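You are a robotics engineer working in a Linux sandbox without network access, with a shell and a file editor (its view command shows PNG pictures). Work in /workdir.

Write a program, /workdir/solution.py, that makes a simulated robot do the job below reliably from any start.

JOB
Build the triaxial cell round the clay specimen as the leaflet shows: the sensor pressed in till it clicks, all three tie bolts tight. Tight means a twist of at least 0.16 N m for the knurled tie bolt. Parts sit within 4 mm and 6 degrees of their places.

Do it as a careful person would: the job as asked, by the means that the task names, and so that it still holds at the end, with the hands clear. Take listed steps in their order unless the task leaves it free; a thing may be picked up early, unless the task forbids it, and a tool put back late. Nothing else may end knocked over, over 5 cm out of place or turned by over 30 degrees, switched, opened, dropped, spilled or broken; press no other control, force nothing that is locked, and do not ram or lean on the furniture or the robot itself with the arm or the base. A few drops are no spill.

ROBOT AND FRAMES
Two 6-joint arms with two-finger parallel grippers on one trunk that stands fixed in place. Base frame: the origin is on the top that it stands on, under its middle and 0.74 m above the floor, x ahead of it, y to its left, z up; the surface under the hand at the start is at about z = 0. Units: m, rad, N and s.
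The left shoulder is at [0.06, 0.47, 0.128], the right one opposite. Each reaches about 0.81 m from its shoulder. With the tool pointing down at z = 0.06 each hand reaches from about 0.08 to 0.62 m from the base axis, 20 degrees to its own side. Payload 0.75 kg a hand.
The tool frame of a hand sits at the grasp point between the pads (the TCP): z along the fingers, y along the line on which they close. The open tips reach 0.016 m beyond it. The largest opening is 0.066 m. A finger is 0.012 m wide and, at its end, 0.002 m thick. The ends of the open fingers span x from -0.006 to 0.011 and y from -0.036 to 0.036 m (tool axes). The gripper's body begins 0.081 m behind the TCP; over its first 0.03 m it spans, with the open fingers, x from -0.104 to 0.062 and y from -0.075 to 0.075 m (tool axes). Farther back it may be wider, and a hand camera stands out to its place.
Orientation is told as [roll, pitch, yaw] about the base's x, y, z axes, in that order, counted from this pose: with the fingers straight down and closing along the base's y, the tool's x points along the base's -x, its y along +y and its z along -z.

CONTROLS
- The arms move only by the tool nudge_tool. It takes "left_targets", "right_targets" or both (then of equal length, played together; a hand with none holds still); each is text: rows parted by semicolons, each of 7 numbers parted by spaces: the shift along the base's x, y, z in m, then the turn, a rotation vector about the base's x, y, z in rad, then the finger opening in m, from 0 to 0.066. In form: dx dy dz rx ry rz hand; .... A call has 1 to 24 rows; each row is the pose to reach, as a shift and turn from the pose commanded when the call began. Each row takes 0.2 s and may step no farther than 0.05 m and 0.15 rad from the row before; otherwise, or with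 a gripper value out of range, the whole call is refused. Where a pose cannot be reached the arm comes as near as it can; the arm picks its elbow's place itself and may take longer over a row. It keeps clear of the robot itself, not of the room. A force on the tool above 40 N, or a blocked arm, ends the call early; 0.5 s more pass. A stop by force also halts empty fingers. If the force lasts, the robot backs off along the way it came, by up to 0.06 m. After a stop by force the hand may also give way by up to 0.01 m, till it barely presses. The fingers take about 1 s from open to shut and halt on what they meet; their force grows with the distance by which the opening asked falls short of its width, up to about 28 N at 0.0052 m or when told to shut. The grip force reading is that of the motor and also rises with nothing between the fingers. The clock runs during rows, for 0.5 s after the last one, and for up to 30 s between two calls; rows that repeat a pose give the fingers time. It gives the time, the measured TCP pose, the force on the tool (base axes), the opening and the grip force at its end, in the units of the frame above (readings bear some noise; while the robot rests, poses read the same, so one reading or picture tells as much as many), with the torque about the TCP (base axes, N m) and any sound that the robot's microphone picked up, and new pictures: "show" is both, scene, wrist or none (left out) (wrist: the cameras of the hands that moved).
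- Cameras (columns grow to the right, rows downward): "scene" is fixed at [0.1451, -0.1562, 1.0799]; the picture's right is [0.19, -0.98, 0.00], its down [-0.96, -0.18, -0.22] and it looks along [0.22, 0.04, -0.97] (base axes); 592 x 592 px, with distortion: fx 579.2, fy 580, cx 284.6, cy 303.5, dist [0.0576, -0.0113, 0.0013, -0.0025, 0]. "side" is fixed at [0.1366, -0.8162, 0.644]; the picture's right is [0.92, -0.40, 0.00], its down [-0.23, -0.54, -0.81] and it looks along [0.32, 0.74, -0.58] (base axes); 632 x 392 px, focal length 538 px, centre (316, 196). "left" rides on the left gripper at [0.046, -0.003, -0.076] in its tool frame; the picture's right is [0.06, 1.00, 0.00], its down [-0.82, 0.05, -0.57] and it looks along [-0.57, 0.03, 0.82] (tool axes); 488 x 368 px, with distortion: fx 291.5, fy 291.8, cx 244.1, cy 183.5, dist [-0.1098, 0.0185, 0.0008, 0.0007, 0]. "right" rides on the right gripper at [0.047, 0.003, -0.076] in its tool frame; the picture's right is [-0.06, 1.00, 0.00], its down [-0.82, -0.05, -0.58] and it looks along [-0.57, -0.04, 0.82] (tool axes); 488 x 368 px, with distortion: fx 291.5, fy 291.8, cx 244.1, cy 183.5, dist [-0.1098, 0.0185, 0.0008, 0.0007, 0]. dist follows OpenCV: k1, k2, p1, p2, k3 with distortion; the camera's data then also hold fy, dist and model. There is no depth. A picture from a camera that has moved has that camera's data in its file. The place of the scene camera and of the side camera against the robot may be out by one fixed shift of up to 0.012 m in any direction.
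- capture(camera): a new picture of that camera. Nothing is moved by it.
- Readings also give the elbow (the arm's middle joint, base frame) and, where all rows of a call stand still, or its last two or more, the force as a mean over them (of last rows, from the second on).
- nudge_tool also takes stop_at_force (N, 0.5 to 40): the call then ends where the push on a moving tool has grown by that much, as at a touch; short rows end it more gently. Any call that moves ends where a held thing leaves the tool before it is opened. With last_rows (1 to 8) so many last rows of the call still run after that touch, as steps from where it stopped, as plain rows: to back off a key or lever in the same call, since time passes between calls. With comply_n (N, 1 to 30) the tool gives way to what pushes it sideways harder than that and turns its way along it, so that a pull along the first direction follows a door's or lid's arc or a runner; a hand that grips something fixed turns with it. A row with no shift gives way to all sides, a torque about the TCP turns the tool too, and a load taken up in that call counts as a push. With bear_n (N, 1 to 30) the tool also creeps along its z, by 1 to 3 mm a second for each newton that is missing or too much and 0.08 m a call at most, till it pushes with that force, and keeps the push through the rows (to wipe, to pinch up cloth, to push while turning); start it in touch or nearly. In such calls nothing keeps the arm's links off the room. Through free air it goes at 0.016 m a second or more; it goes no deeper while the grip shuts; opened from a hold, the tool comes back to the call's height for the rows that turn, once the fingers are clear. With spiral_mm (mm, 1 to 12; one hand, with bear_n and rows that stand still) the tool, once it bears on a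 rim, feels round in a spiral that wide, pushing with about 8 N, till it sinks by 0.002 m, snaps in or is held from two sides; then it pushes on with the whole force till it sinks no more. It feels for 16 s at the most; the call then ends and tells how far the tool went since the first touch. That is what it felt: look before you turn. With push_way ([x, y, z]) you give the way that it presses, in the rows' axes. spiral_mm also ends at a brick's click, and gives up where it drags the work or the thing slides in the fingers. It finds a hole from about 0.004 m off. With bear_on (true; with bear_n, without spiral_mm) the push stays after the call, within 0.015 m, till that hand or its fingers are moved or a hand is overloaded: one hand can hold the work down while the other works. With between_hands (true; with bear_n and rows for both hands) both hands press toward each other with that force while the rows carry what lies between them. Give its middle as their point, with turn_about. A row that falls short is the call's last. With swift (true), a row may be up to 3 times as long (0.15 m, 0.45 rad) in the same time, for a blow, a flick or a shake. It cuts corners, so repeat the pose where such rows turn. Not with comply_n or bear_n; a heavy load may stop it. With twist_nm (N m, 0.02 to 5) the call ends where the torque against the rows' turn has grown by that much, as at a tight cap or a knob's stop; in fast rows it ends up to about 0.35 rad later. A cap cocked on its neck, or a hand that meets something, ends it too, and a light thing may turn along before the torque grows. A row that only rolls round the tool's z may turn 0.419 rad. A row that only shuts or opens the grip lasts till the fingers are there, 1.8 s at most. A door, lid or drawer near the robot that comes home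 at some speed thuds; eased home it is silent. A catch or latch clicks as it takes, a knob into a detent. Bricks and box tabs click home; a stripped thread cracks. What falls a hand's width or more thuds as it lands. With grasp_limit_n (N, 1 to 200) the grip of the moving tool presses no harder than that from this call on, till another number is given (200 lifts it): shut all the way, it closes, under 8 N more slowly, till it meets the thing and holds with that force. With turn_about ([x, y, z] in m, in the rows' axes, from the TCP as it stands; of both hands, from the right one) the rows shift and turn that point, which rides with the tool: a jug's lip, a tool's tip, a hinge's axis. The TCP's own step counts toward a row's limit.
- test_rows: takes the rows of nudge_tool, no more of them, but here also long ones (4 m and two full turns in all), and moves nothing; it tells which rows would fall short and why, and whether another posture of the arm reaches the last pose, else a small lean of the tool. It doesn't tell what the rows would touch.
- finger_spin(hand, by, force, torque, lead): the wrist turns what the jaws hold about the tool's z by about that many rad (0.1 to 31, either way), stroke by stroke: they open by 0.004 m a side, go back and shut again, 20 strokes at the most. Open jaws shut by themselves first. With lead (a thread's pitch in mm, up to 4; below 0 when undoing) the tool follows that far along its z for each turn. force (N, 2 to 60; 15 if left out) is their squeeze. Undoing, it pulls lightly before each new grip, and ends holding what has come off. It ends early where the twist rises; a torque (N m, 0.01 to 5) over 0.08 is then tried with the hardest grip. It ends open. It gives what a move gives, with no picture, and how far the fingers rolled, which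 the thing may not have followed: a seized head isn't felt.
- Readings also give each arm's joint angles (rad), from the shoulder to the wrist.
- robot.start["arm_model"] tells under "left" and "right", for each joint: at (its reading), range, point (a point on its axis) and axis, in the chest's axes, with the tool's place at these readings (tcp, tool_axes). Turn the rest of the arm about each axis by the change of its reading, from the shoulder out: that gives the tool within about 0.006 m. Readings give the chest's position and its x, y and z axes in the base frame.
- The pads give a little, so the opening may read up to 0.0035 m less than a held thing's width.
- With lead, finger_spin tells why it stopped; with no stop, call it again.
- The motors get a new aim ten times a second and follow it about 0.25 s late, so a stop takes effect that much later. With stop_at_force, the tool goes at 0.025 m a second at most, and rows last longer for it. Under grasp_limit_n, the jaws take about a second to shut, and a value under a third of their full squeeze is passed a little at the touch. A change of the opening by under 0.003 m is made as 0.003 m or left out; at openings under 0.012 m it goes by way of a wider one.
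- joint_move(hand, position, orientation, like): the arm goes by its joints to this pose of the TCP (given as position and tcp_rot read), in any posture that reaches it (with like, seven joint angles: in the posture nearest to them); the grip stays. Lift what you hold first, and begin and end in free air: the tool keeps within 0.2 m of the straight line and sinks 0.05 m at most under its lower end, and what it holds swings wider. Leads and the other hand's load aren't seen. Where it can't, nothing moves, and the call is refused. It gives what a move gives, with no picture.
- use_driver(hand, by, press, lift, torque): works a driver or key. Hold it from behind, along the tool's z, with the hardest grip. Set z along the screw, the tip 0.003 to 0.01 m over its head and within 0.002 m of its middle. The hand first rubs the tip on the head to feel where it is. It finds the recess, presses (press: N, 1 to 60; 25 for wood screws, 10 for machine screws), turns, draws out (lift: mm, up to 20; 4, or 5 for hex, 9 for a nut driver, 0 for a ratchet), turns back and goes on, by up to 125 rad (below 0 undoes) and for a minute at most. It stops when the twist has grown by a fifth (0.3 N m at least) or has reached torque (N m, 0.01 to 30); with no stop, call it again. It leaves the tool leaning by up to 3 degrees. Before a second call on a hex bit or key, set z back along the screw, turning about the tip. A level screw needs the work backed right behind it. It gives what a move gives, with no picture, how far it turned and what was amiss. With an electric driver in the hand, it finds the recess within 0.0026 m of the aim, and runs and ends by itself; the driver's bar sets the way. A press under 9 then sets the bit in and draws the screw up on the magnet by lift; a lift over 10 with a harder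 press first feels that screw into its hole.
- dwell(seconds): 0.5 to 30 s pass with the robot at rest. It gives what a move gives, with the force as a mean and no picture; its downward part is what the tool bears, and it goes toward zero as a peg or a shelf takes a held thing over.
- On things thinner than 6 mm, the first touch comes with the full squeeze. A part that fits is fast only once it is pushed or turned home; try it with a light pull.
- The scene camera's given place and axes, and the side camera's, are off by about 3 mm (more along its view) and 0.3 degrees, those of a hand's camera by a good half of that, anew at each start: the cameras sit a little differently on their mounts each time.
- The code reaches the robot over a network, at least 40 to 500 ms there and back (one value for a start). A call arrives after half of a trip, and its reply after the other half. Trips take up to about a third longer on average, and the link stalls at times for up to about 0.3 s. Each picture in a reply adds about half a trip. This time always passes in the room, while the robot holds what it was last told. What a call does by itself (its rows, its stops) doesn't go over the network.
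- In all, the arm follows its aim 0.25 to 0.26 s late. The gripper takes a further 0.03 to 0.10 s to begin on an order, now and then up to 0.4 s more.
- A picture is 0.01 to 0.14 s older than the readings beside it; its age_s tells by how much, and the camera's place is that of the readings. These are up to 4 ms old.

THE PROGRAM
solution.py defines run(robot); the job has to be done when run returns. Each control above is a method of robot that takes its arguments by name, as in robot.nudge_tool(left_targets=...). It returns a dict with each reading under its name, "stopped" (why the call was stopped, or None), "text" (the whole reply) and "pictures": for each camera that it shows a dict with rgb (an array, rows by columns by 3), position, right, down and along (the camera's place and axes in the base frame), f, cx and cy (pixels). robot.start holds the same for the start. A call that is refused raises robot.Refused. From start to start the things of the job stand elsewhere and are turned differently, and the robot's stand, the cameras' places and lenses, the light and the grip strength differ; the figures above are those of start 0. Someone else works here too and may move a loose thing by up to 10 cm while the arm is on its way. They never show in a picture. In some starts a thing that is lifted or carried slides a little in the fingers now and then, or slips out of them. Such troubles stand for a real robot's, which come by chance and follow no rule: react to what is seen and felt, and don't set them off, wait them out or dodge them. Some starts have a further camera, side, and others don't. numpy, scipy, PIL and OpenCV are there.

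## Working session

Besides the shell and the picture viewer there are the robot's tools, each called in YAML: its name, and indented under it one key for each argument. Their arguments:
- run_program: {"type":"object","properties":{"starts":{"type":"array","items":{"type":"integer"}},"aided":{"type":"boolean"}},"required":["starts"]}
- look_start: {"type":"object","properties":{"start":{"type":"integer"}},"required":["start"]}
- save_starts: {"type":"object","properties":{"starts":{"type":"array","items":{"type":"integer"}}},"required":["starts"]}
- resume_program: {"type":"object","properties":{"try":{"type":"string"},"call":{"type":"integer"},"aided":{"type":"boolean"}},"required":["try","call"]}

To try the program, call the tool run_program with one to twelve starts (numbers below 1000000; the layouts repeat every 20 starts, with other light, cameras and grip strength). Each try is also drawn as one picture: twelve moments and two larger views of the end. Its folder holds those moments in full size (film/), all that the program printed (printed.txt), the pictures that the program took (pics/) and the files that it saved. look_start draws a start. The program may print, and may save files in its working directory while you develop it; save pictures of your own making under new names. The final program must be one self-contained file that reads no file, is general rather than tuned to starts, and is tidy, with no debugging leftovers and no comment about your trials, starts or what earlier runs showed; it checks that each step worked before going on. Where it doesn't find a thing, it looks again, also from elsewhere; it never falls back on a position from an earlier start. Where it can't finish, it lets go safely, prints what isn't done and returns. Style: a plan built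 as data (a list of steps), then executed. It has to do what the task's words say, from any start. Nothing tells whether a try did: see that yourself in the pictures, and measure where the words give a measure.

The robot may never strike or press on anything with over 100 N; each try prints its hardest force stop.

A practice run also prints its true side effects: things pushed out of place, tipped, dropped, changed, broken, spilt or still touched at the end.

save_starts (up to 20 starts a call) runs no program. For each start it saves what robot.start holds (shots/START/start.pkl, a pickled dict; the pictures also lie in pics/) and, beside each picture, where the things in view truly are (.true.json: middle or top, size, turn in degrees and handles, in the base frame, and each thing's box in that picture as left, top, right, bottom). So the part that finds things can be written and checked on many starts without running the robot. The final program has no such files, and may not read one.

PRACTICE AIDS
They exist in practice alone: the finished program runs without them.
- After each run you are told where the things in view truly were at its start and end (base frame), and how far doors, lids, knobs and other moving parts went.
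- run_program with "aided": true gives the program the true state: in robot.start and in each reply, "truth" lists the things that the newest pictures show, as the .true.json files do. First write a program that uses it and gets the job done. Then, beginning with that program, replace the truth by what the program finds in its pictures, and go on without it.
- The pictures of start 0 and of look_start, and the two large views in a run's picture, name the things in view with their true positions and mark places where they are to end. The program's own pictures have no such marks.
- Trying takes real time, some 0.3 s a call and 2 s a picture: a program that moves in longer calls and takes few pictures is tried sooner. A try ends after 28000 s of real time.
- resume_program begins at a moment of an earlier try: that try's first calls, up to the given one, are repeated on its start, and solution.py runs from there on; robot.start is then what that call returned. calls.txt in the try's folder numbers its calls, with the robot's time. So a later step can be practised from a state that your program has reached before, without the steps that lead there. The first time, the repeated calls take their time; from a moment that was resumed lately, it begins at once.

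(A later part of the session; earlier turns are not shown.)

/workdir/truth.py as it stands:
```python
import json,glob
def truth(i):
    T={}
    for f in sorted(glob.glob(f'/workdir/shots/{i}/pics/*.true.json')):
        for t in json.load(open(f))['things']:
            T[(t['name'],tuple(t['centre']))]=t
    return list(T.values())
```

```bash
cd /workdir && cat src/e_*.py src/f_*.py
```

```text
# ---------------------------------------------------------------- following and finding the parts

TABLE_LOW, TABLE_HIGH = np.array([-0.06, -0.62]), np.array([0.78, 0.58])
SCENERY = ('rack', 'leaflet')
LEEWAY = spread(1.0, 8)


def table_grid(step, low=TABLE_LOW, high=TABLE_HIGH):
    x, y = np.meshgrid(*(np.arange(first, last, step) for first, last in zip(low, high)))
    return np.c_[x.ravel(), y.ravel(), np.zeros(x.size)]


def lying_frame(shape):
    """A turned part at rest on its side, with its axis along x."""
    ends = np.array([(height, part.radius) for part in shape.drums for height in (part.low, part.high)])
    middle = (ends[:, 0].min() + ends[:, 0].max()) / 2
    slopes = np.linspace(-0.12, 0.12, 49)[:, None]
    heights = (ends[:, 1] * np.cos(slopes) - (ends[:, 0] - middle) * np.sin(slopes)).max(1)
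    return rigid(turn(Y, np.pi / 2 - slopes[heights.argmin(), 0]), heights.min() * Z) @ shift(-middle * Z)


def resting_frames(shape, lying):
    """The ways in which a shape may rest, each with its first spot over the origin."""
    rest = lying_frame(shape) if lying else np.eye(4)
    rest = shift(-carry(rest, shape.spots[0].point)[0] * (X + Y)) @ rest
    sector = 2 * np.pi / (1 if lying else shape.symmetry or 360)
    return rigid(turn(Z, np.arange(0, sector - 1e-3, np.radians(10 if lying else 4)))) @ rest


def resting_spread(pose, millimetres, milliradians, tipping=1.0):
    """The doubt in a resting part's pose, in its own axes: along the table and about the vertical, little else."""
    upward = np.abs(pose[2, :3])
    return spread(millimetres * (1 - upward ** 2) + 0.15, milliradians * upward ** 2 + tipping)


class Eyes:
    """Takes pictures and puts what they show into the filter."""

    def __init__(self, world, arms):
        self.world, self.arms = world, arms
        self.table_colour = {}

    def view(self, camera):
        world, view = self.world, View(camera, self.arms.picture(camera))
        view.angles = world.angles.get(camera)
        inward = inv(world.camera(camera))
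        for hand in HANDS:
            links = robot_links(hand, world.tool(hand), world.opening[hand], np.arange(16, -72, -4))
            for centres, radii in links[:2] if hand == camera else links:
                view.block_out(carry(inward, centres), radii, 6 if hand == camera else 3)
        grid = table_grid(0.012, (0.05, -0.55), (0.55, 0.45))
        rays = carry(inward, grid)
        rays = rays[view.shows(rays) & (norm(rays, axis=1) < 2.2 * world.camera(camera)[2, 3])]
        rays = rays[~self.screens(view).hide(rays, np.zeros(3), 8 * MM)]
        if len(rays) > 40:
            self.table_colour[camera] = np.median(view.at(view.colours, view.project(rays)), axis=0)
        view.table = self.table_colour.setdefault(camera, np.median(view.colours, axis=(0, 1)))
        return view

    def screens(self, view, but=None):
        inward = inv(self.world.camera(view.camera))
        return Solids([(FIXTURES, inward)] + [(shape, inward @ self.world.pose(name))
                                              for name, shape in self.world.shape.items() if name != but and not shape.clear])

    def take_in(self, view, name, fit):
        def miss_and_slope():
            frame, slope = self.world.seen_from(view.camera, name)
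            return log6(inv(frame) @ fit.frame), slope
        self.world.update(miss_and_slope, fit.weight, fit.pull)

    def track(self, view, name, leeway=LEEWAY):
        """Refines a part from a picture. Says True if it is there, False if it is not, None if it cannot be seen."""
        world = self.world
        guess, slope = world.seen_from(view.camera, name)
        if not view.resolves(guess[:3, 3]):
            return None
        cov = slope @ world.cov @ slope.T
        fit = Fitter(view, world.shape[name], self.screens(view, name)).fit(guess, cov + np.diag(leeway ** 2))
        if fit is None:
            return None
        if fit.support < 0.5 or fit.colour < 0.15:
            return False
        pull = fit.weight @ log6(inv(guess) @ fit.frame) + fit.pull
        weight = fit.weight + np.diag(leeway ** -2) / 100
        if pull @ np.linalg.solve(weight + weight @ cov @ weight, pull) > 30:
            if fit.support < 0.62 or fit.count < 30:
                return False
            if name == 'base' and view.camera in HANDS:
                world.loosen((view.camera, 'slack'), 2 * SLACK)
            else:
                world.loosen(name, np.abs(log6(inv(guess) @ fit.frame)))
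        self.take_in(view, name, fit)
        return True

    def look(self, camera):
        """A picture, and for each known part whether it was seen in its place."""
        view = self.view(camera)
        view.seen = {name: self.track(view, name) for name in SHAPES if name in self.world.shape and name not in SCENERY}
        return view

    def free_cells(self, name, cells):
        """Those places on the table or the rack's plate where a loose part could rest."""
        world = self.world
        if 'leaflet' in world.shape and name != 'leaflet':
            x, y, _ = carry(inv(world.pose('leaflet')), cells).T
            cells = cells[(y < -0.005) | (np.abs(x) > 0.215 + 0.2 * y)]
        if 'rack' in world.shape:
            on_rack = Solids([(RACK, world.pose('rack'))]).distance(cells + 4 * MM * Z) < 6 * MM
            cells = np.vstack([cells, cells[on_rack] + RACK_TOP * MM * Z])
        others = Solids([(FIXTURES, np.eye(4))] + [(shape, world.pose(other)) for other, shape in world.shape.items()
                                                   if other != name and not world.holder[other]])
        return cells[others.distance(cells + 12 * MM * Z, 0.02) > 6 * MM]

    def likely_poses(self, view, name, lying, near=None, most=15):
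        """The resting poses at which the spots of a part best have their colours."""
        shape, inward = SHAPES[name], inv(self.world.camera(view.camera))
        rests, step = resting_frames(shape, lying), 3 * MM * (3 if name == 'leaflet' else 1)
        offsets = carry(rests, np.array([spot.point for spot in shape.spots]))
        cells = self.free_cells(name, table_grid(step) if near is None else table_grid(step, near[:2] - 0.14, near[:2] + 0.14))
        points = carry(inward, cells + offsets[0, 0])
        first = view.likeness(shape.spots[0].colour, view.project(points)) * view.shows(points) * view.resolves(points)
        cell, rest = np.flatnonzero(first > 0.25), np.arange(len(rests))
        cell, rest = np.repeat(cell, len(rest)), np.tile(rest, len(cell))
        lost = 1 - first[cell]
        for k, spot in enumerate(shape.spots[1:], 1):
            points = carry(inward, cells[cell] + offsets[rest, k])
            lost = lost + np.where(view.shows(points), 1 - view.likeness(spot.colour, view.project(points)), 0.5)
            keep = lost < 0.55 * k + 1
            cell, rest, lost = cell[keep], rest[keep], lost[keep]
        poses = []
        while len(cell) and len(poses) < most:
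            best = lost.argmin()
            poses.append((1 - lost[best] / len(shape.spots), shift(cells[cell[best]]) @ rests[rest[best]]))
            keep = norm(cells[cell] - cells[cell[best]], axis=1) > 4 * step
            cell, rest, lost = cell[keep], rest[keep], lost[keep]
        return poses

    def recall(self, views):
        """Goes through pictures, setting the arm back in the filter to where it was for each."""
        now = dict(self.world.angles)
        for view in views:
            if view.camera in HANDS:
                self.world.note_angles(view.camera, view.angles)
            yield view
        for hand in HANDS:
            self.world.note_angles(hand, now[hand])

    def evidence(self, view, name, pose):
        """How much a picture speaks for a part resting about there, or against it; and the pose that fits."""
        eye = self.world.camera(view.camera)
        doubt = resting_spread(pose, 9 if name == 'leaflet' else 3, 50) + spread(3 * eye[2, 3], 3)
        fit = Fitter(view, SHAPES[name], self.screens(view, name)).fit(inv(eye) @ pose, np.diag(doubt ** 2))
        if fit is None or not view.resolves(fit.frame[:3, 3]):
            return 0, pose
        foot = carry(eye @ fit.frame @ inv(pose), pose[:3, 3])[0]
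        foot = eye[:3, 3] + (foot - eye[:3, 3]) * (pose[2, 3] - eye[2, 3]) / (foot[2] - eye[2, 3])
        return (fit.support * np.sqrt(fit.colour) - 0.45) * min(1, fit.count / 25), rigid(pose[:3, :3], foot)

    def find(self, name, views, ways, near=None):
        """Looks for a part, upright or lying as the ways allow, and enters it anew if the pictures agree on a place."""
        candidates, poses = [], []
        for view in self.recall(views):
            for lying in ways:
                for likeness, pose in self.likely_poses(view, name, lying, near):
                    evidence, pose = self.evidence(view, name, pose)
                    candidates.append((likeness * (evidence + 0.45), pose))
        for _, pose in sorted(candidates, key=lambda candidate: -candidate[0]):
            if len(poses) < 12 and all(norm((pose - other)[:3, 3]) > 7 * MM for other in poses):
                poses.append(pose)
        sums = np.sum([[self.evidence(view, name, pose)[0] for pose in poses] for view in self.recall(views)], axis=0)
        self.sums = sums, poses
        if not poses or sums.max() < 0.1:
            return False
        pose = poses[sums.argmax()]
        turning = 100 if SHAPES[name].symmetry or lean(pose) > 1 else 0
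        self.world.add(name, SHAPES[name], pose, resting_spread(pose, 12 if len(views) == 1 else 4, turning))
        return any([self.track(view, name) for view in self.recall(views)]) or self.world.forget(name)


# ---------------------------------------------------------------- choosing poses and ways

BODY_MARGIN, ARM_MARGIN, WAY_MARGIN = 5 * MM, 12 * MM, 20 * MM
LINE_OF_SIGHT = np.array([0, -0.15, 1]) / np.hypot(0.15, 1)
GRASP_TILTS, GRASP_SPINS = np.radians(np.arange(-82.5, 83, 7.5)), np.radians(np.arange(0, 360, 10))
PAD, TIP_GAP, STAND_OFF, LIFT = 10 * MM, 1.5 * MM, 70 * MM, 50 * MM
Choice = namedtuple('Choice', 'cost hand grasp turn')


def approach_opening(shape):
    return min(shape.grip.width + 22 * MM, WIDE_OPEN)


def release_opening(shape):
    return min(shape.grip.width + 14 * MM, WIDE_OPEN)


def joint_length(steps):
    """About how far, in metres, the hand goes in these steps of the joints."""
    return norm(steps * [0.45, 0.45, 0.35, 0.17, 0.2, 0.13], axis=-1)


class Planner:
    """Tells which poses an arm can take, and finds ways between them."""

    def __init__(self, world):
        self.world = world

    def ease(self, hand, tools):
        """How far, in rad, the nearest joint is from its end."""
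        angles = self.world.angles_for(hand, tools)
        return np.minimum(angles - JOINT_LOW, JOINT_HIGH - angles).min(-1)

    def balls(self, hand, tools=None):
        """An arm and its load as centres and radii, where it is or at these tool frames."""
        world, load = self.world, self.world.held(hand)
        tools = world.tool(hand)[None] if tools is None else tools
        links = robot_links(hand, tools, world.opening[hand])
        if load:
            points = carry(tools @ world.value[load], skin(world.shape[load]))
            links.append((points, np.zeros(points.shape[1])))
        return (np.vstack([centres.reshape(-1, 3) for centres, _ in links]),
                np.concatenate([np.tile(radii, len(tools)) for _, radii in links]))

    def clearance(self, hand, tools, opening, ignore=(), other_arm=None, table=True):
        """For each tool frame, the room that the arm and its load have; the bulkier links are asked for more."""
        world, load = self.world, self.world.held(hand)
        solids = Solids([(FIXTURES, np.eye(4))] + [(shape, world.pose(name)) for name, shape in world.shape.items()
                                                   if name not in ignore and not world.holder[name]])
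        links = robot_links(hand, tools, opening)
        margins = [0, 0] + [BODY_MARGIN] * len(HAND_BALLS) + [ARM_MARGIN] * 2
        if load and load not in ignore:
            links.append((carry(tools @ world.value[load], skin(world.shape[load])), 0))
            margins.append(0)
        room = np.full(tools.shape[:-2], 0.06)
        for (centres, radii), margin in zip(links, margins):
            distance = solids.distance(centres)
            if table or margin:
                distance = np.minimum(distance, centres[..., 2])
            if other_arm:
                apart = (cdist(centres.reshape(-1, 3), other_arm[0]) - other_arm[1]).min(1)
                distance = np.minimum(distance, apart.reshape(distance.shape) - ARM_MARGIN)
            room = np.minimum(room, (distance - radii).min(-1) - margin)
        return room

    def route(self, hand, goal):
        """The shortest of many ways up, across and down that keeps clear, as the joint angles at its corners."""
        world, other_arm = self.world, self.balls(OTHER[hand])
        ends = np.array([world.tool(hand), goal])

        def room(tools):
            return self.clearance(hand, tools, world.opening[hand], other_arm=other_arm)

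        end_room, stops = room(ends) - 1.5 * MM, []
        if end_room[1] < 0:
            raise Trouble(f'the {hand} arm has no room there')
        for end, (angle, radius, height, heading, tilt, roll) in zip(ends, to_polar(hand, ends)):
            tools = from_polar(hand, [(angle, max(radius - pull, 0.2), height + rise, heading, tilt * share, roll * share)
                                      for rise in (0.03, 0.07, 0.12, 0.18, 0.25, 0.32) for pull in (-0.06, 0, 0.07, 0.16, 0.26)
                                      for share in (1, 0.4)])
            tools = tools[self.ease(hand, tools) > 0.05]
            stops.append(world.angles_for(hand, np.vstack([end[None], tools[room(tools) > WAY_MARGIN]])))
        first, last = stops

        @cache
        def is_clear(start, end):
            angles = np.linspace(start, end, int(joint_length(np.subtract(end, start)) / 0.015) + 2)
            near_ends = end_room[:, None] + 0.2 * joint_length(angles - np.array([[first[0]], [last[0]]]))
            return (room(world.tools_at(hand, angles)) >= np.minimum(near_ends.min(0), WAY_MARGIN)).all()

        lengths = joint_length(first - first[0])[:, None] + joint_length(first[:, None] - last) + joint_length(last - last[0])
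        for index in np.argsort(lengths, axis=None):
            corners = [tuple(angles) for angles in (first[0], first[index // len(last)], last[index % len(last)], last[0])]
            if is_clear(*corners[:2]) and is_clear(*corners[2:]) and is_clear(*corners[1:3]):
                return np.array(corners)
            if is_clear.cache_info().currsize > 500:
                break
        raise Trouble(f'the {hand} arm has no clear way')

    def viewpoints(self, hand, target, distances, lowest=0.0):
        """Tool frames in reach from which the hand's camera looks at a point."""
        headings, tilts, distances = (grid.ravel() for grid in np.meshgrid(
            np.radians(np.arange(0, 360, 15)), np.radians(np.arange(-30, 41, 10)), distances))
        eye, axes = self.world.value[hand, 'lens'], attitude(headings, tilts)
        sights = eye[:3, 3] + distances[:, None] * (eye[:3, :3] @ LINE_OF_SIGHT)
        tools = rigid(axes, target - np.einsum('nij,nj->ni', axes, sights))
        radius = norm((tools[:, :3, 3] - SHOULDER[hand])[:, :2], axis=1)
        return tools[(self.ease(hand, tools) > 0.1) & (tools[:, 2, 3] > lowest) & (radius > 0.2)]

    def first_clear(self, hand, tools, costs, other_arm, room=WAY_MARGIN + 5 * MM):
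        """The cheapest of these tool frames that has room, or None."""
        order = np.argsort(costs)
        for batch in np.array_split(order, len(order) // 20 + 1):
            clear = self.clearance(hand, tools[batch], WIDE_OPEN, other_arm=other_arm) > room if len(batch) else []
            if np.any(clear):
                return tools[batch[clear][0]]
        return None

    def grasps(self, name, pose):
        """Tool frames in a part's frame, by tilt and by spin about its axis."""
        grip, upright = self.world.shape[name].grip, lean(pose) < 0.5
        tilts, spins = np.meshgrid(GRASP_TILTS, GRASP_SPINS + (0 if upright else bearing(pose[2])), indexing='ij')
        lowest = grip.floor + TIP_GAP + 6.2 * MM * (np.cos(tilts) + np.abs(np.sin(tilts)))
        heights = np.maximum(grip.height, lowest if upright else grip.height + 0 * tilts)
        return rigid(attitude(spins, tilts), heights[..., None] * Z) @ shift(-PAD * Z)

    def bother(self, hand, name, tools, offsets, opening):
        """What speaks against gripping a part with these tool frames, backing off from there and moving by the offsets."""
        stages = np.array([tools, tools @ shift(-0.035 * Z), tools @ shift(-STAND_OFF * Z)] + [shift(way) @ tools for way in offsets])
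        ease = self.ease(hand, stages).min(0)
        cost = np.full(ease.shape, np.inf)
        able = (ease > 0.02) & (np.abs(tools[..., 2, 1]) < 0.12) & (tools[..., 2, 2] < -0.2)
        if able.any():
            room = self.clearance(hand, stages[:, able], opening, ignore=[name], table=False).min(0)
            polars = to_polar(hand, tools[able])
            cost[able] = np.where(room > 2 * MM, 0, np.inf) + 3 * np.exp(-room / 0.007) + 2 * np.exp(-ease[able] / 0.08) \
                + polars[:, 4] ** 2 + 0.03 * polars[:, 3] ** 2
        return cost

    def choose(self, name, pose, seat, approach, hands=HANDS):
        """The best way to take a part from a pose to its seat, or to the same seat turned as its symmetry allows."""
        shape, grasps = self.world.shape[name], self.grasps(name, pose)
        turns = (GRASP_SPINS - GRASP_SPINS[:, None])
        allowed = np.abs(wrap(turns, 2 * np.pi / (1 if lean(seat) > 0.5 else shape.symmetry or 36))) < 0.01
        choices = []
        for hand in hands:
            taking = self.bother(hand, name, pose @ grasps, [LIFT * Z], approach_opening(shape))
            placing = self.bother(hand, name, seat @ grasps, approach, release_opening(shape))
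            cost = np.where(allowed, taking[:, :, None] + placing[:, None, :], np.inf)
            tilt, first, last = np.unravel_index(cost.argmin(), cost.shape)
            choices.append(Choice(cost.min(), hand, grasps[tilt, first], turns[first, last]))
        return min(choices, key=lambda choice: choice.cost)
```

```bash
cd /workdir && cat src/g_*.py src/h_*.py
```

```text
# ---------------------------------------------------------------- driving the arms

SAG_PER_TORQUE = np.array([0, 2.95, 1.4, 9.5, 7.0, 0]) / 1000
FRICTION_BAND = np.array([2.2, 8.5, 8.0, 2.6, 3.2, 2.8]) / 1000
BAND_PER_TORQUE = np.array([0, 1.35, 0, 0, 0, 0]) / 1000
AIM_SCATTER = np.array([1.5, 1.8, 2.5, 2.5, 2.7, 3.2]) / 1000
ROW_SHIFT, ROW_TURN, ROWS_PER_CALL = 0.048, 0.145, 24


def weight_torques(angles):
    """What the arm's own weight asks of each joint."""
    tool, motions = forward(angles)
    elbow = turn(Z, angles[0]) @ turn(Y, angles[1]) @ UPPER_ARM
    wrist, hand = carry(tool, np.array([-HAND_LENGTH * Z, [-0.01, 0, -0.115]]))
    torques = np.zeros(6)
    for centre, weight, joints in ((0.6 * elbow, 7.85, 2), ((elbow + wrist) / 2, 8.34, 4), (hand, 9.81, 6)):
        torques[:joints] -= weight * (motions[:3] - skew(centre) @ motions[3:])[2, :joints]
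    return torques


def gap(first, second):
    """How far apart two frames lie, and by how much they are turned."""
    step = log6(inv(first) @ second)
    return norm(step[:3]), norm(step[3:])


def eased(count):
    """Shares of a way, one for each row, that start and end gently."""
    share = np.arange(1, count + 1) / count
    return share - 0.7 * np.sin(2 * np.pi * share) / (2 * np.pi)


class Arms:
    """Moves the arms to true poses, making up for the joints' friction, sag and reading errors."""

    def __init__(self, robot, world):
        self.robot, self.world, self.reply = robot, world, robot.start
        self.command = {hand: read_tool(robot.start, hand) for hand in HANDS}
        self.jaws = dict.fromkeys(HANDS, WIDE_OPEN)
        self.trim = {hand: np.zeros(6) for hand in HANDS}

    def take_in(self, reply):
        self.reply = reply
        for hand in HANDS:
            self.world.note_angles(hand, read_angles(reply, hand, [read_tool(reply, hand)]))
            self.world.opening[hand] = reply[f'{hand}_opening']
        return reply

    def picture(self, camera):
        picture = self.robot.capture(camera=camera)['pictures'][camera]
        if camera in HANDS:
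            tools = [read_tool(self.reply, camera), read_camera(picture) @ inv(self.world.lens_as_read[camera])]
            self.world.note_angles(camera, read_angles(self.reply, camera, tools))
        return picture

    def anchor(self, hand):
        """Commands the pose that the arm has, in free air, so that the command is known from here on."""
        self.command[hand] = read_tool(self.reply, hand)
        self.take_in(self.robot.joint_move(
            hand=hand, position=list(self.reply[f'{hand}_position']), orientation=list(self.reply[f'{hand}_tcp_rot']),
            like=list(self.reply[f'{hand}_joint angles'])))

    def send(self, hand, frames, **options):
        """Plays commanded frames as rows; says why they were cut short, if they were."""
        for first in range(0, len(frames), ROWS_PER_CALL):
            chunk, origin = frames[first:first + ROWS_PER_CALL], self.command[hand]
            rows = [np.r_[frame[:3, 3] - origin[:3, 3], log6(frame @ inv(origin))[3:], self.jaws[hand]] for frame in chunk]
            text = ';'.join(' '.join(f'{number:.6f}' for number in row) for row in rows)
            reply = self.take_in(self.robot.nudge_tool(**{f'{hand}_targets': text}, **options))
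            if reply['stopped'] or 'out of reach' in reply['text']:
                self.command[hand] = shift(SHOULDER[hand]) @ forward(self.world.angles[hand])[0]
                return reply['stopped'] or 'out of reach'
            self.command[hand] = chunk[-1]
        return None

    def play(self, hand, aims, **options):
        """Plays commanded joint angles, with rows put in where a step would be too long."""
        frames = [self.command[hand]]
        for aim in np.clip(aims, JOINT_LOW - 0.12, JOINT_HIGH + 0.015):
            last, frame = frames[-1], shift(SHOULDER[hand]) @ forward(aim)[0]
            count = int(np.max(np.divide(gap(last, frame), (ROW_SHIFT, ROW_TURN)))) + 1
            frames += [last @ exp6(log6(inv(last) @ frame) * (k + 1) / count) for k in range(count)]
        return self.send(hand, frames[1:], **options)

    def follow(self, hand, tools, **options):
        """Takes the tool through true frames, one for each row."""
        return self.drive(hand, self.world.angles_for(hand, np.array(tools)), **options)

    def drive(self, hand, readings, free=True, **options):
        """Takes the joints through readings, one for each row. In free air it learns from what is left over."""
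        path = np.vstack([self.world.angles[hand], readings])
        steps = np.diff(path, axis=0)
        way = np.clip(steps / 0.0005, -1, 1) * (np.ptp(path, axis=0) > 0.0012)
        torques = np.array([weight_torques(angles) for angles in path])
        rest = path - SAG_PER_TORQUE * torques + self.trim[hand]
        push = way * (FRICTION_BAND + BAND_PER_TORQUE * np.abs(torques[1:]))
        aims = [rest[0] + push[0]] if len(steps) > 1 else []
        stopped = self.play(hand, aims + list(rest[1:] + push) + [rest[-1] + push[-1]] * 2 + [rest[-1]], **options)
        if free and not stopped:
            left_over = np.clip(path[-1] - self.world.angles[hand], -0.015, 0.015) * np.abs(way[-1])
            self.trim[hand] += np.where(np.abs(left_over) > 2.2 * AIM_SCATTER, 0.6, 0.25) * left_over
        return stopped

    def line(self, hand, goal, step=0.012, **options):
        """Goes to a frame in a straight line, by about that much in each row."""
        start = self.world.tool(hand)
        way = log6(inv(start) @ goal)
        count = int(max(norm(way[:3]) / step, norm(way[3:]) / 0.07)) + 1
        return self.follow(hand, [start @ exp6(way * share) for share in eased(count)], **options)

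    def travel(self, hand, corners, step=0.035):
        """Goes along a route."""
        marks = np.r_[0, np.cumsum(joint_length(np.diff(corners, axis=0)) + 1e-9)]
        along = marks[-1] * eased(int(marks[-1] / step) + 2)
        return self.drive(hand, np.transpose([np.interp(along, marks, joint) for joint in corners.T]))

    def settle(self, hand, goal, within, point=PAD * Z, tries=3):
        """Corrects the arm in free air till a point that rides with the tool is where the goal puts it."""
        for _ in range(tries):
            if norm(carry(self.world.tool(hand), point) - carry(goal, point)) > within:
                self.line(hand, goal, step=0.006)

    def grip(self, hand, opening, **options):
        self.jaws[hand] = opening
        return self.send(hand, [self.command[hand]] * 2, **options)


# ---------------------------------------------------------------- the job

Step = namedtuple('Step', 'part seat approach work')      # the seat and the way to it are given in the base's frame


def step(part, seat, approach, work):
    return Step(part, shift(np.array(seat) * MM), np.array(approach) * MM, work)


def plan():
    """The steps of the leaflet. An approach lists the offsets from the seat through which the part comes in."""
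    stack = [step(part, height * Z, [14 * Z, 4 * Z], 'stand')
             for part, height in (('stone 1', PEDESTAL_TOP), ('clay', 50), ('stone 2', 120), ('cap', 128))]
    bolts = [step(f'bolt {k + 1}', insert, [0.5 * insert * (X + Y) + 6 * Z, 6 * Z], 'screw') for k, insert in enumerate(INSERTS)]
    return [step('sensor', PORT + 30 * Z, [14 * Z, 4 * Z], 'press'), *stack,
            step('tube', GASKET_TOP * Z, [134 * Z, 60 * Z, 12 * Z], 'stand'),
            step('head', 150 * Z, [20 * Z, 10 * Z], 'stand'), *bolts,
            step('ram', 144 * Z, [56 * Z, 46 * Z], 'stand')]


# Where each hand looks at first: the point (mirrored for the right hand), the heading and the tilt in degrees.
SWEEP = [('base', 0, 10), ('base', 50, -10), ('base', -50, 0), ((0.48, 0.12), 0, 0), ((0.52, 0.38), 20, 0),
         ((0.28, 0.42), 80, -15), ((0.16, 0.24), -70, -15), ((0.15, 0.05), -20, -10)]
FAINT = ('tube', 'ram')
SURVEY_HEIGHT = 0.23


class Job:
    def __init__(self, robot):
        self.world = World(robot.start)
        self.arms, self.planner = Arms(robot, self.world), Planner(self.world)
        self.eyes, self.active = Eyes(self.world, self.arms), None

    # ---- getting about

    def park(self, hand):
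        side = np.sign(SHOULDER[hand][1])
        self.arms.travel(hand, self.planner.route(hand, from_polar(hand, [0.6 * side, 0.24, 0.3, 0, 0, 0])))

    def go(self, hand, goal):
        """Goes to a frame by a clear way; the other arm leaves if there is none."""
        try:
            corners = self.planner.route(hand, goal)
        except Trouble:
            self.park(OTHER[hand])
            corners = self.planner.route(hand, goal)
        stopped = self.arms.travel(hand, corners)
        if stopped:
            raise Trouble(f'the {hand} arm was stopped on its way: {stopped}')

    def make_room(self, hand, tools):
        """Sends the other arm away if this one would come near it at these frames."""
        (centres, radii), (others, sizes) = self.planner.balls(hand, tools), self.planner.balls(OTHER[hand])
        if (cdist(centres, others) - radii[:, None] - sizes).min() < ARM_MARGIN + WAY_MARGIN:
            self.park(OTHER[hand])

    # ---- finding the parts

    def look_at(self, hand, target, heading, tilt, distances=(0.3, 0.36, 0.42)):
        """A picture of a point from high up, as nearly with that heading and tilt as can be; None if out of reach."""
        tools = self.planner.viewpoints(hand, target, distances, SURVEY_HEIGHT)
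        _, _, height, headings, tilts, _ = to_polar(hand, tools).T
        costs = np.abs(headings - np.radians(heading)) + 2 * np.abs(tilts - np.radians(tilt)) + 4 * height
        goal = self.planner.first_clear(hand, tools, costs, None)
        if goal is not None:
            self.go(hand, goal)
            return self.eyes.look(hand)

    def find(self, name, views, ways, near=None):
        """Finds a part in pictures; with the rack come the bolts that stand in it."""
        if self.eyes.find(name, views, ways, near) and name == 'rack':
            for k, socket in enumerate(BOLT_SOCKETS):
                pose = self.world.pose('rack') @ shift(np.r_[socket, RACK_TOP] * MM)
                self.world.add(f'bolt {k + 1}', BOLT, pose, spread([4, 4, 0.3], [5, 5, 0]))
                for view in self.eyes.recall(views):
                    self.eyes.track(view, f'bolt {k + 1}')

    def search(self, name, views, ways, near=None):
        """Looks for a part from one place after another, till a close look bears a find out."""
        places = list(table_grid(0.2, (0.13, -0.45), (0.6, 0.4)))
        if near is not None:
            places = [near * (X + Y)] * 2 + sorted(places, key=lambda place: norm(place - near))
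        for attempt, place in enumerate(places):
            if name not in self.world.shape:
                self.find(name, views, ways, near if attempt < 4 else None)
            found = name in self.world.shape
            place = carry(self.world.pose(name), SHAPES[name].spots[0].point)[0] if found else place
            hand = min(HANDS, key=lambda hand: norm(place - SHOULDER[hand]))
            view = self.look_at(hand, place, (0, 60, -60)[attempt % 3], -10, (0.24, 0.3, 0.36))
            if view:
                views.append(view)
                if found and self.eyes.evidence(view, name, self.world.pose(name))[0] > 0.05:
                    return
            self.world.forget(name)
        raise Trouble(f'the {name} is nowhere to be seen')

    def survey(self):
        """Finds all parts, and learns the errors of both arms from what their cameras show."""
        world = self.world
        for hand in HANDS:
            self.arms.anchor(hand)
        for hand in HANDS:
            self.park(hand)
        views = [self.eyes.view('scene')]
        wanted = ['leaflet'] + [name for name in SHAPES if name != 'leaflet' and SHAPES[name] is not BOLT]
        for name in wanted:
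            if name not in FAINT:
                self.find(name, views, [name == 'sensor'])
        if 'base' not in world.shape:
            self.search('base', views, [False])
        for hand in HANDS:
            side = np.sign(SHOULDER[hand][1])
            for point, heading, tilt in SWEEP:
                target = world.pose('base')[:3, 3] if point == 'base' else np.array([point[0], side * point[1], 0.02])
                views += filter(None, [self.look_at(hand, target, side * heading, tilt)])
        for name in wanted:
            if name not in world.shape:
                self.find(name, views, [name == 'sensor'])
        for name in wanted[1:]:
            votes = [self.eyes.evidence(view, name, world.pose(name))[0] for view in self.eyes.recall(views) if name in world.shape]
            if sum(votes) < 0.8 and not (name == 'rack' and votes):
                self.search(name, views, [name == 'sensor'])

    def find_again(self, name):
        """For a part that is not where it was thought to be."""
        near = self.world.pose(name)[:3, 3]
        self.world.forget(name)
        self.search(name, [self.eyes.look('scene')], [False, True] if name.split()[0] in LONG_PARTS else [False], near)

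    # ---- taking and letting go

    def check_hold(self, hand, name):
        if abs(self.world.opening[hand] - SHAPES[name].grip.width) > 4 * MM:
            raise Trouble(f'the {name} is not in the hand')

    def see_held(self, hand, name, cameras):
        """Measures how a part sits in the hand, where it may have slid."""
        self.check_hold(hand, name)
        self.world.loosen(name, spread(0.2, [4, 4, 1]))
        for camera in cameras:
            view = self.eyes.look(camera)
            if view.seen[name] is False:
                self.eyes.track(view, name, spread(4, [60, 60, 20]))

    def take(self, name, choice):
        world, arms, hand, grip = self.world, self.arms, choice.hand, SHAPES[name].grip
        above_part = max(part.high for part in SHAPES[name].drums) - grip.height + 14 * MM

        def backed_off(distance):
            return world.pose(name) @ choice.grasp @ shift(-distance * Z)

        self.make_room(hand, np.array([backed_off(0), backed_off(STAND_OFF), shift(LIFT * Z) @ backed_off(0)]))
        arms.jaws[hand] = approach_opening(SHAPES[name])
        self.go(hand, backed_off(STAND_OFF))
        self.active, expected = hand, world.pose(name)
        for distance, then in ((STAND_OFF, above_part), (above_part, 0), (0, None)):
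            if self.eyes.look(hand).seen[name] is False or gap(expected, world.pose(name))[0] > 12 * MM:
                raise Trouble(f'the {name} is not where it was')
            if distance < STAND_OFF:
                arms.settle(hand, backed_off(distance), 1.4 * MM)
            if then is not None:
                arms.line(hand, backed_off(then), step=0.01)
        arms.grip(hand, 0, grasp_limit_n=grip.squeeze)
        self.check_hold(hand, name)
        world.grasp(name, hand)
        arms.line(hand, shift(LIFT * Z) @ world.tool(hand), free=False)
        self.see_held(hand, name, [hand])

    def let_go(self, hand, name):
        world, arms = self.world, self.arms
        arms.grip(hand, release_opening(SHAPES[name]))
        world.hand_over(name, None)
        world.loosen(name, spread(0.7, [12, 12, 5]))
        arms.line(hand, world.tool(hand) @ shift(-STAND_OFF * Z), step=0.01)
        self.active = None

    # ---- bringing a part to its seat

    def lend_eye(self, hand, target, tools):
        """Puts the other hand where its camera sees a point from the side, clear of this arm's frames; says if it could."""
        helper, planner = OTHER[hand], self.planner
        busy = planner.balls(hand, np.vstack([tools, self.world.tool(hand)[None]]))
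        options = planner.viewpoints(helper, target, (0.15, 0.19, 0.24, 0.3))
        eyes = (options @ self.world.value[helper, 'lens'])[:, :3, 3]
        own = (tools[-1] @ self.world.value[hand, 'lens'])[:3, 3] - target
        sights = eyes - target
        alike = (sights @ own / norm(sights, axis=1) / norm(own)) ** 2
        rays = target + np.linspace(0.2, 1, 9)[:, None, None] * sights
        screened = (cdist(rays.reshape(-1, 3), busy[0]) - busy[1]).min(1).reshape(9, -1).min(0) < 12 * MM
        far_from_now = joint_length(self.world.angles_for(helper, options) - self.world.angles[helper])
        costs = 5 * norm(sights, axis=1) + 1.5 * alike + 2 * screened + 0.7 * far_from_now \
            + 1.5 * np.abs(sights[:, 2] / norm(sights, axis=1) - 0.5)
        goal = planner.first_clear(helper, options, costs, busy)
        try:
            if goal is not None:
                self.arms.jaws[helper] = WIDE_OPEN
                self.arms.travel(helper, planner.route(helper, goal))
                return True
        except Trouble:
            pass
        self.make_room(hand, tools)
        return False

    def offset(self, name, seat):
        """How far a part's lower end is from where the seat has it."""
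        end = min(part.low for part in SHAPES[name].drums) * Z
        return (carry(self.world.pose(name), end) - carry(seat, end))[0]

    def bring(self, name, hand, seat, approach):
        """Carries a part through the offsets of its approach, correcting by what the cameras show. The seat is a function."""
        world, arms = self.world, self.arms

        def tool_at(way):
            return shift(way) @ seat() @ inv(world.value[name])

        tools = np.array([tool_at(way) for way in [*approach, 0 * Z]])
        cameras = [hand] + [OTHER[hand]] * self.lend_eye(hand, seat()[:3, 3], tools)
        self.go(hand, shift(0.015 * Z) @ tools[0])
        for way in approach:
            self.see_held(hand, name, cameras)
            arms.line(hand, tool_at(way), step=0.008)
            arms.settle(hand, tool_at(way), 1.5 * MM, world.value[name][:3, 3])
        for _ in range(3):
            self.see_held(hand, name, cameras)
            if norm(self.offset(name, shift(approach[-1]) @ seat())[:2]) < 0.8 * MM:
                break
            arms.settle(hand, tool_at(approach[-1]), 0.8 * MM, world.value[name][:3, 3], tries=2)
        return cameras

    def stand(self, name, hand, seat, cameras):
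        """Lowers a part till it stands on its seat."""
        world, arms = self.world, self.arms
        for _ in range(4):
            arms.line(hand, shift(-1.2 * MM * Z) @ seat() @ inv(world.value[name]), step=0.006, free=False)
            self.see_held(hand, name, cameras)
            off = self.offset(name, seat())
            if off[2] < 1.5 * MM and norm(off[:2]) < 2 * MM:
                return self.let_go(hand, name)
        raise Trouble(f'the {name} does not go down on its seat')

    def press(self, name, hand, seat, cameras):
        world, arms = self.world, self.arms
        arms.line(hand, shift(-9 * MM * Z) @ seat() @ inv(world.value[name]), step=0.003, free=False)
        self.see_held(hand, name, cameras)
        for force in (10, 18, 28):
            arms.send(hand, [arms.command[hand]] * 10, bear_n=force, push_way=[0, 0, -1])
            print(arms.reply['text'])
            self.see_held(hand, name, cameras)
            if 'click' in arms.reply['text']:
                break
        self.let_go(hand, name)

    def screw(self, name, hand, seat, cameras):
        raise Trouble('no screwing yet')

    def relay(self, name, seat, approach):
        """Puts a part down where, and turned so that, a hand can take it on to its seat."""
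        world, planner, pose = self.world, self.planner, self.world.pose(name)
        others = Solids([(FIXTURES, np.eye(4))] + [(shape, world.pose(other)) for other, shape in world.shape.items() if other != name])
        places = table_grid(0.04, (0.12, -0.4), (0.5, 0.4))
        room = others.distance(places + 0.02 * Z, 0.15)
        reach = np.max([norm(places - SHOULDER[hand] * (X + Y), axis=1) for hand in HANDS], axis=0)
        rest = lying_frame(SHAPES[name]) if lean(pose) > 0.5 else np.eye(4)
        best = None
        for place in places[np.argsort(0.2 * reach - room)[:30:3]]:
            for heading in np.radians(np.arange(0, 360, 45) if lean(pose) > 0.5 else [0]):
                spot = rigid(turn(Z, heading), place) @ rest
                onward = planner.choose(name, spot, seat, approach)
                if onward.cost < np.inf:
                    spot = spot if lean(pose) < 0.5 else spot @ rigid(turn(Z, bearing(spot[2]) - bearing(pose[2])))
                    first = planner.choose(name, pose, spot, [0.02 * Z])
                    if first.cost < np.inf and (best is None or first.cost + onward.cost < best[0]):
                        best = first.cost + onward.cost, first, spot @ rigid(turn(Z, first.turn))
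            if best and best[0] < 5:
                break
        if best is None:
            raise Trouble(f'no hand can bring the {name} to its place')
        _, choice, spot = best
        self.take(name, choice)
        self.make_room(choice.hand, (spot @ choice.grasp)[None])
        self.go(choice.hand, shift(0.025 * Z) @ spot @ inv(world.value[name]))
        self.stand(name, choice.hand, lambda: spot, [choice.hand])
        self.eyes.look(choice.hand)

    def carry_out(self, step):
        for _ in range(4):
            try:
                return self.attempt(step)
            except Trouble as trouble:
                print(f'{step.part}: {trouble}')
                self.recover(step.part)
        raise Trouble(f'the {step.part} could not be put in its place')

    def recover(self, name):
        world, arms, hand = self.world, self.arms, self.active
        if world.holder[name]:
            if abs(world.opening[hand] - SHAPES[name].grip.width) < 4 * MM:
                raise Trouble('still held')
            world.hand_over(name, None)
        if hand:
            arms.grip(hand, approach_opening(SHAPES[name]))
            arms.line(hand, world.tool(hand) @ shift(-0.03 * Z))
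            arms.jaws[hand], self.active = WIDE_OPEN, None
        self.find_again(name)

    def attempt(self, step):
        world, name = self.world, step.part
        approach = step.approach @ world.pose('base')[:3, :3].T
        choice = self.planner.choose(name, world.pose(name), world.pose('base') @ step.seat, approach)
        if choice.cost == np.inf:
            self.relay(name, world.pose('base') @ step.seat, approach)
            choice = self.planner.choose(name, world.pose(name), world.pose('base') @ step.seat, approach)

        def seat():
            return world.pose('base') @ step.seat @ rigid(turn(Z, choice.turn))

        self.take(name, choice)
        cameras = self.bring(name, choice.hand, seat, approach)
        getattr(self, step.work)(name, choice.hand, seat, cameras)
        for camera in cameras:
            self.eyes.look(camera)
```

```bash
cd /workdir && cat tails/log.py tails/dev.py; cat dv.py; cat sub.py; ls tails runs
```

```text
import pickle as _pk, time as _time
class Logged:
    def __init__(s, robot, n0=0):
        s.robot, s.start, s.Refused, s.log, s.n = robot, robot.start, robot.Refused, [], n0
        s.log.append((n0, 'start', {}, s.strip(robot.start)))
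    def strip(s, r):
        r = dict(r); r['pictures'] = {c: {k: v for k, v in p.items() if k != 'rgb'} for c, p in r.get('pictures', {}).items()}
        return r
    def __getattr__(s, name):
        def call(**kw):
            s.n += 1
            r = getattr(s.robot, name)(**kw)
            s.log.append((s.n, name, kw, s.strip(r)))
            return r
        return call
    def dump(s):
        _pk.dump(s.log, open('log.pkl', 'wb'))
import os as _os, traceback as _tb, sys as _sys
np.set_printoptions(precision=1, suppress=True, linewidth=200)
_OUT = open('dev.txt', 'w')
def P(*a):
    print(*a, file=_OUT, flush=True)
def _wrap(cls, name, after):
    f = getattr(cls, name)
    def g(self, *a, **k):
        r = f(self, *a, **k); after(self, r, *a, **k); return r
    setattr(cls, name, g)
_LOOKS = []
def _look(self, view, camera):
    n = self.arms.robot.n
    _LOOKS.append((n, camera, dict(view.seen), {k: self.world.seen_from(camera, k)[0] for k in self.world.shape}, _pk.dumps(self._before)))
    bad = [k for k, s in view.seen.items() if s is False]
    P(f'  {n} look {camera} ok:', ''.join(k[0] + k[-1] + ' ' for k, s in view.seen.items() if s), 'BAD' * bool(bad), *bad)
_v = Eyes.view
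def _view(self, camera):
    v = _v(self, camera); self._before = dict(self.world.__dict__, shape=list(self.world.shape), value=dict(self.world.value), cov=self.world.cov.astype(np.float32), angles=dict(self.world.angles), holder=dict(self.world.holder)); return v
Eyes.view = _view
_wrap(Eyes, 'look', _look)
def _follow(self, r, hand, tools, free=True, **k):
    tools = self.world.tools_at(hand, tools)
    d = (self.world.tool(hand) - tools[-1])[:3, 3] * 1000
    P(f'  {self.robot.n} move {hand[0]} {len(tools)} rows t={self.reply["time_s"]:.0f} miss', d, r or '', *[l for l in self.reply['text'].split('\n') if 'sound' in l.lower() or 'microphone' in l.lower()])
_wrap(Arms, 'drive', _follow)
_wrap(Arms, 'grip', lambda self, r, hand, opening, **k: P(f'  {self.robot.n} grip {hand[0]} {opening*1000:.0f} ->', self.reply[hand + '_opening'] * 1000, self.reply[hand + '_gripper_force'], r or ''))
_wrap(Job, 'offset', lambda self, r, name, seat: P('     offset', name, r * 1000, 'lean', round(np.degrees(lean(self.world.pose(name))), 1)))
_t = Job.take
def _take(self, name, choice):
    P('TAKE', name, choice.hand, 'cost %.1f' % choice.cost, np.degrees(to_polar(choice.hand, self.world.pose(name) @ choice.grasp)[3:5])); _t(self, name, choice)
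    P('     in hand vs plan', log6(choice.grasp @ self.world.value[name]) * 1000)
Job.take = _take
def _save(job, robot, k):
    _pk.dump((k, {**job.world.__dict__, 'shape': list(job.world.shape)}, {a: b for a, b in job.arms.__dict__.items() if a not in ('robot', 'world', 'reply')},
              {a: b for a, b in job.eyes.__dict__.items() if a not in ('arms', 'world', '_before', 'sums')}, {a: b for a, b in job.__dict__.items() if a not in ('arms', 'world', 'eyes', 'planner')}), open(f'state_{robot.n}.pkl', 'wb'))
def _restore(robot, path):
    k, w, a, e, j = _pk.load(open(path, 'rb'))
    job = Job.__new__(Job); job.world = World.__new__(World); job.world.__dict__.update(w, shape={n: SHAPES[n] for n in w['shape']})
    job.arms = Arms(robot, job.world); job.arms.__dict__.update(a); job.planner = Planner(job.world); job.eyes = Eyes(job.world, job.arms); job.eyes.__dict__.update(e); job.active = None; job.__dict__.update(j)
    robot.n = int(path.split('_')[-1][:-4])
    return job, k
def run(robot):
    robot = Logged(robot); cfg = CFG
    try:
        if 'state' in cfg:
            job, first = _restore(robot, '/workdir/runs/' + cfg['state'])
        else:
            job, first = Job(robot), 0
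            job.survey()
        for k, st in list(enumerate(plan()))[first:cfg.get('last', 99)]:
            job.arms.take_in(robot.dwell(seconds=0.5)); _save(job, robot, k)
            P('STEP', k, st.part, 'call', robot.n, 'cpu %.0f' % _time.process_time()); print('step', k, st.part, 'call', robot.n)
            job.carry_out(st)
            job.offset(st.part, job.world.pose('base') @ st.seat)
        job.arms.take_in(robot.dwell(seconds=0.5)); _save(job, robot, k + 1); print('end call', robot.n)
    except Exception:
        P(_tb.format_exc()); print(_tb.format_exc()[-600:])
    finally:
        robot.dump(); _pk.dump(_LOOKS, open('looks.pkl', 'wb'))
"""offline helpers"""
import os;os.environ['OPENBLAS_NUM_THREADS']='1'
from core import *
import core,pickle,time,json,glob
from mont import mont
from truth import truth
np.set_printoptions(precision=1,suppress=True,linewidth=200)
NM={'triaxial cell base':'base','porous stone':'stone','clay specimen':'clay','loading cap':'cap','clear tube':'tube','head plate':'head','loading ram':'ram','pressure sensor':'sensor','knurled tie bolt':'bolt','bolt rack':'rack','leaflet':'leaflet'}
def true_poses(Tr):
    out={};cnt={}
    for t in Tr:
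        if t['name'] not in NM: continue
        k=NM[t['name']];R=turn(Z,np.radians(t['yaw']));p=np.array(t['centre'],float)
        if k=='sensor': R=R@turn(X,np.pi/2)
        else: p[2]=t['foot_top_z'][0]
        if k=='base': p=p+R@[0,.0265,0]
        if k=='rack': p=p+R@[0,.042,0]
        if k=='leaflet': p=p+R@[0,-.0965,0]
        if k in('stone','bolt'): cnt[k]=cnt.get(k,0)+1;k+=' %d'%cnt[k]
        out[k]=rigid(R,p)
    return out
def err(name,pose,TP):
    c=[(norm((pose-M)[:2,3]),M) for k,M in TP.items() if k.split()[0]==name.split()[0]]
    if not c: return np.full(4,np.nan)
    M=min(c,key=lambda c:c[0])[1];s=SHAPES[name].symmetry
    yaw=wrap(bearing(pose[:3,2])-bearing(M[:3,2])) if name=='sensor' else wrap(bearing(pose[:3,0])-bearing(M[:3,0]),2*np.pi/s) if s else 0
    return np.r_[(pose-M)[:3,3]*1000,np.degrees(yaw)]
def draw(view,world,sc=1,eyes=None):
    im=cv2.resize(view.rgb[...,::-1].astype(np.uint8),None,fx=sc,fy=sc,interpolation=cv2.INTER_CUBIC);e=eyes or Eyes(world,None)
    for n in world.shape:
        fr=world.seen_from(view.camera,n)[0];o=Fitter(view,world.shape[n],e.screens(view,n)).visible(fr)
        col={True:(0,255,0),False:(0,0,255),None:(255,0,255)}[getattr(view,'seen',{}).get(n,True)]
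        for u in view.project(carry(fr,o.points)): cv2.circle(im,tuple(np.round(((u+.5)*sc-.5)*16).astype(int)),10,col,-1,cv2.LINE_AA,4)
    return im
class Still:
    def __init__(s,pics): s.pics=pics
    def picture(s,c): return s.pics[c]
def load(run):
    L=pickle.load(open(f'runs/{run}/log.pkl','rb'));files=sorted(glob.glob(f'runs/{run}/pics/*.png'));files=[f for f in files if '/000_' not in f];k=0
    for n,name,kw,r in L:
        if name=='capture': r['pictures'][kw['camera']]['file']=files[k];assert kw['camera'] in files[k];k+=1
    return L
class Replay(Arms):
    """steps through a log up to each next capture"""
    def __init__(s,run):
        s.L=load(run);s.start=s.reply=s.L[0][3];s.world=World(s.start);s.robot=s;s.k=0
    def next(s):
        while s.k+1<len(s.L):
            s.k+=1;n,name,kw,r=s.L[s.k]
            if name=='capture': return kw['camera']
            if 'left_position' in r: s.take_in(r)
    def capture(s,camera):
        r=s.L[s.k][3];p=r['pictures'][camera];return {'pictures':{camera:dict(p,rgb=cv2.imread(p['file'])[...,::-1])}}
SW=[r.split('/')[1] for r in sorted(glob.glob('runs/01[01]_*'))]
def rel(w,TP,thr=1.2):
    N=[n for n in w.shape if n not in SCENERY];E=np.array([err(n,w.pose(n),TP) for n in N]);P=np.array([w.pose(n)[:2,3]*1000 for n in N]);ok=np.isfinite(E[:,0])&(norm(E[:,:2]-np.nanmedian(E[:,:2],0),axis=1)<12)
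    A=np.zeros((len(N),2,3));A[:,0,0]=A[:,1,1]=1;A[:,0,2]=-P[:,1];A[:,1,2]=P[:,0];x=np.linalg.lstsq(A[ok].reshape(-1,3),E[ok,:2].ravel(),rcond=None)[0];R=E[:,:2]-A@x
    return 'rms %.2f '%np.sqrt((R[ok]**2).mean())+' '.join('%s(%.0f %.0f)'%(n,*r) for n,r in zip(N,R) if not norm(r)<thr*1.4)+' yaw '+' '.join('%s %.1f'%(n[:2],e[3]-np.degrees(x[2])) for n,e in zip(N,E) if n in('base','head','sensor'))
def looks(run):
    L={n:r for n,name,kw,r in load(run) if name=='capture'};out={}
    for n,cam,seen,frames,st in pickle.load(open(f'runs/{run}/looks.pkl','rb')): out[n]=(cam,seen,frames,st,L[n])
    return out
def relook(entry):
    """world as it was before the look, eyes, view"""
    cam,seen,frames,st,r=entry;d=pickle.loads(st);w=World.__new__(World);w.__dict__.update(d,shape={n:SHAPES[n] for n in d['shape']},cov=d['cov'].astype(float))
    p=r['pictures'][cam];e=Eyes(w,Still({cam:dict(p,rgb=cv2.imread(p['file'])[...,::-1])}));return w,e,e.view(cam)
def show(run,ns,cols=3,sc=1.3,crop=None,raw=False,redo=False,out='v/a.png'):
    K=looks(run);ims=[];ns=[n for n in ns if n in K]
    for n in ns:
        cam,seen,frames,st,r=K[n];w,e,v=relook(K[n])
        if redo: v=e.look(cam);frames={k:w.seen_from(cam,k)[0] for k in w.shape};seen=v.seen
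        im=cv2.resize(v.rgb[...,::-1].astype(np.uint8),None,fx=sc,fy=sc,interpolation=cv2.INTER_CUBIC)
        for k,fr in frames.items():
            if raw or k not in w.shape or k in SCENERY: continue
            o=Fitter(v,SHAPES[k],e.screens(v,k)).visible(fr);col={True:(0,255,0),False:(0,0,255),None:(255,0,255)}[seen.get(k)]
            for u in v.project(carry(fr,o.points)): cv2.circle(im,tuple(np.round(((u+.5)*sc-.5)*16).astype(int)),9,col,-1,cv2.LINE_AA,4)
        if crop:
            k,z,size=crop;u=v.project(carry(frames[k],np.array([z if np.ndim(z) else [0,0,z]])*MM))[0];im=cv2.getRectSubPix(im,(int(size*sc),)*2,tuple(map(float,(u+.5)*sc-.5)))
        ims.append(im)
    mont(ims,out,cols,1,[f'{n} {K[n][0]}' for n in ns])
def moves(run,state=None):
    """per nudge: hand, q before, commanded angles of each row, q after, kwargs, reply"""
    L=pickle.load(open(f'runs/{run}/log.pkl','rb'));last=L[0][3];cmd={h:read_tool(last,h) for h in HANDS};out=[]
    if state: cmd=pickle.load(open('runs/'+state,'rb'))[2]['command']
    ang=lambda r,h:read_angles(r,h,[read_tool(r,h)])
    for n,name,kw,r in L[1:]:
        if 'left_position' not in r: continue
        if name=='joint_move': cmd[kw['hand']]=read_tool(last,kw['hand'])
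        if name=='nudge_tool':
            h='left' if 'left_targets' in kw else 'right';R=np.array([x.split() for x in kw[h+'_targets'].split(';')],float)
            F=rigid(Rotation.from_rotvec(R[:,3:6]).as_matrix()@cmd[h][:3,:3],cmd[h][:3,3]+R[:,:3]);cmd[h]=F[-1]
            if r['stopped'] or 'out of reach' in r['text']: cmd[h]=read_tool(r,h)
            out.append((n,h,ang(last,h),inverse(shift(-SHOULDER[h])@F),ang(r,h),kw,r))
        last=r
    return out
def sub(f,a,b,n=1):
    f='/workdir/src/'+f if not f.startswith('/') else f
    s=open(f).read();assert s.count(a)==n,(f,a,s.count(a));open(f,'w').write(s.replace(a,b))
def cut(f,a,b,new):
    """replace from a up to (not including) b"""
    f='/workdir/src/'+f if not f.startswith('/') else f
    s=open(f).read();assert s.count(a)==1,(f,a,s.count(a));i=s.index(a);j=s.index(b,i) if b else len(s);open(f,'w').write(s[:i]+new+s[j:])
runs:
002_start0
003_start1
003_start16
003_start7
004_start3
005_start6
006_start4
007_start4
007_start9
008_start4
009_start4
010_start0
010_start7
011_start1
011_start12
011_start13
011_start14
011_start15
011_start17
011_start18
011_start3
011_start8
011_start9
012_start18
013_start18
014_start18

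tails:
cfg.py
dev.py
log.py
sweep.py
```

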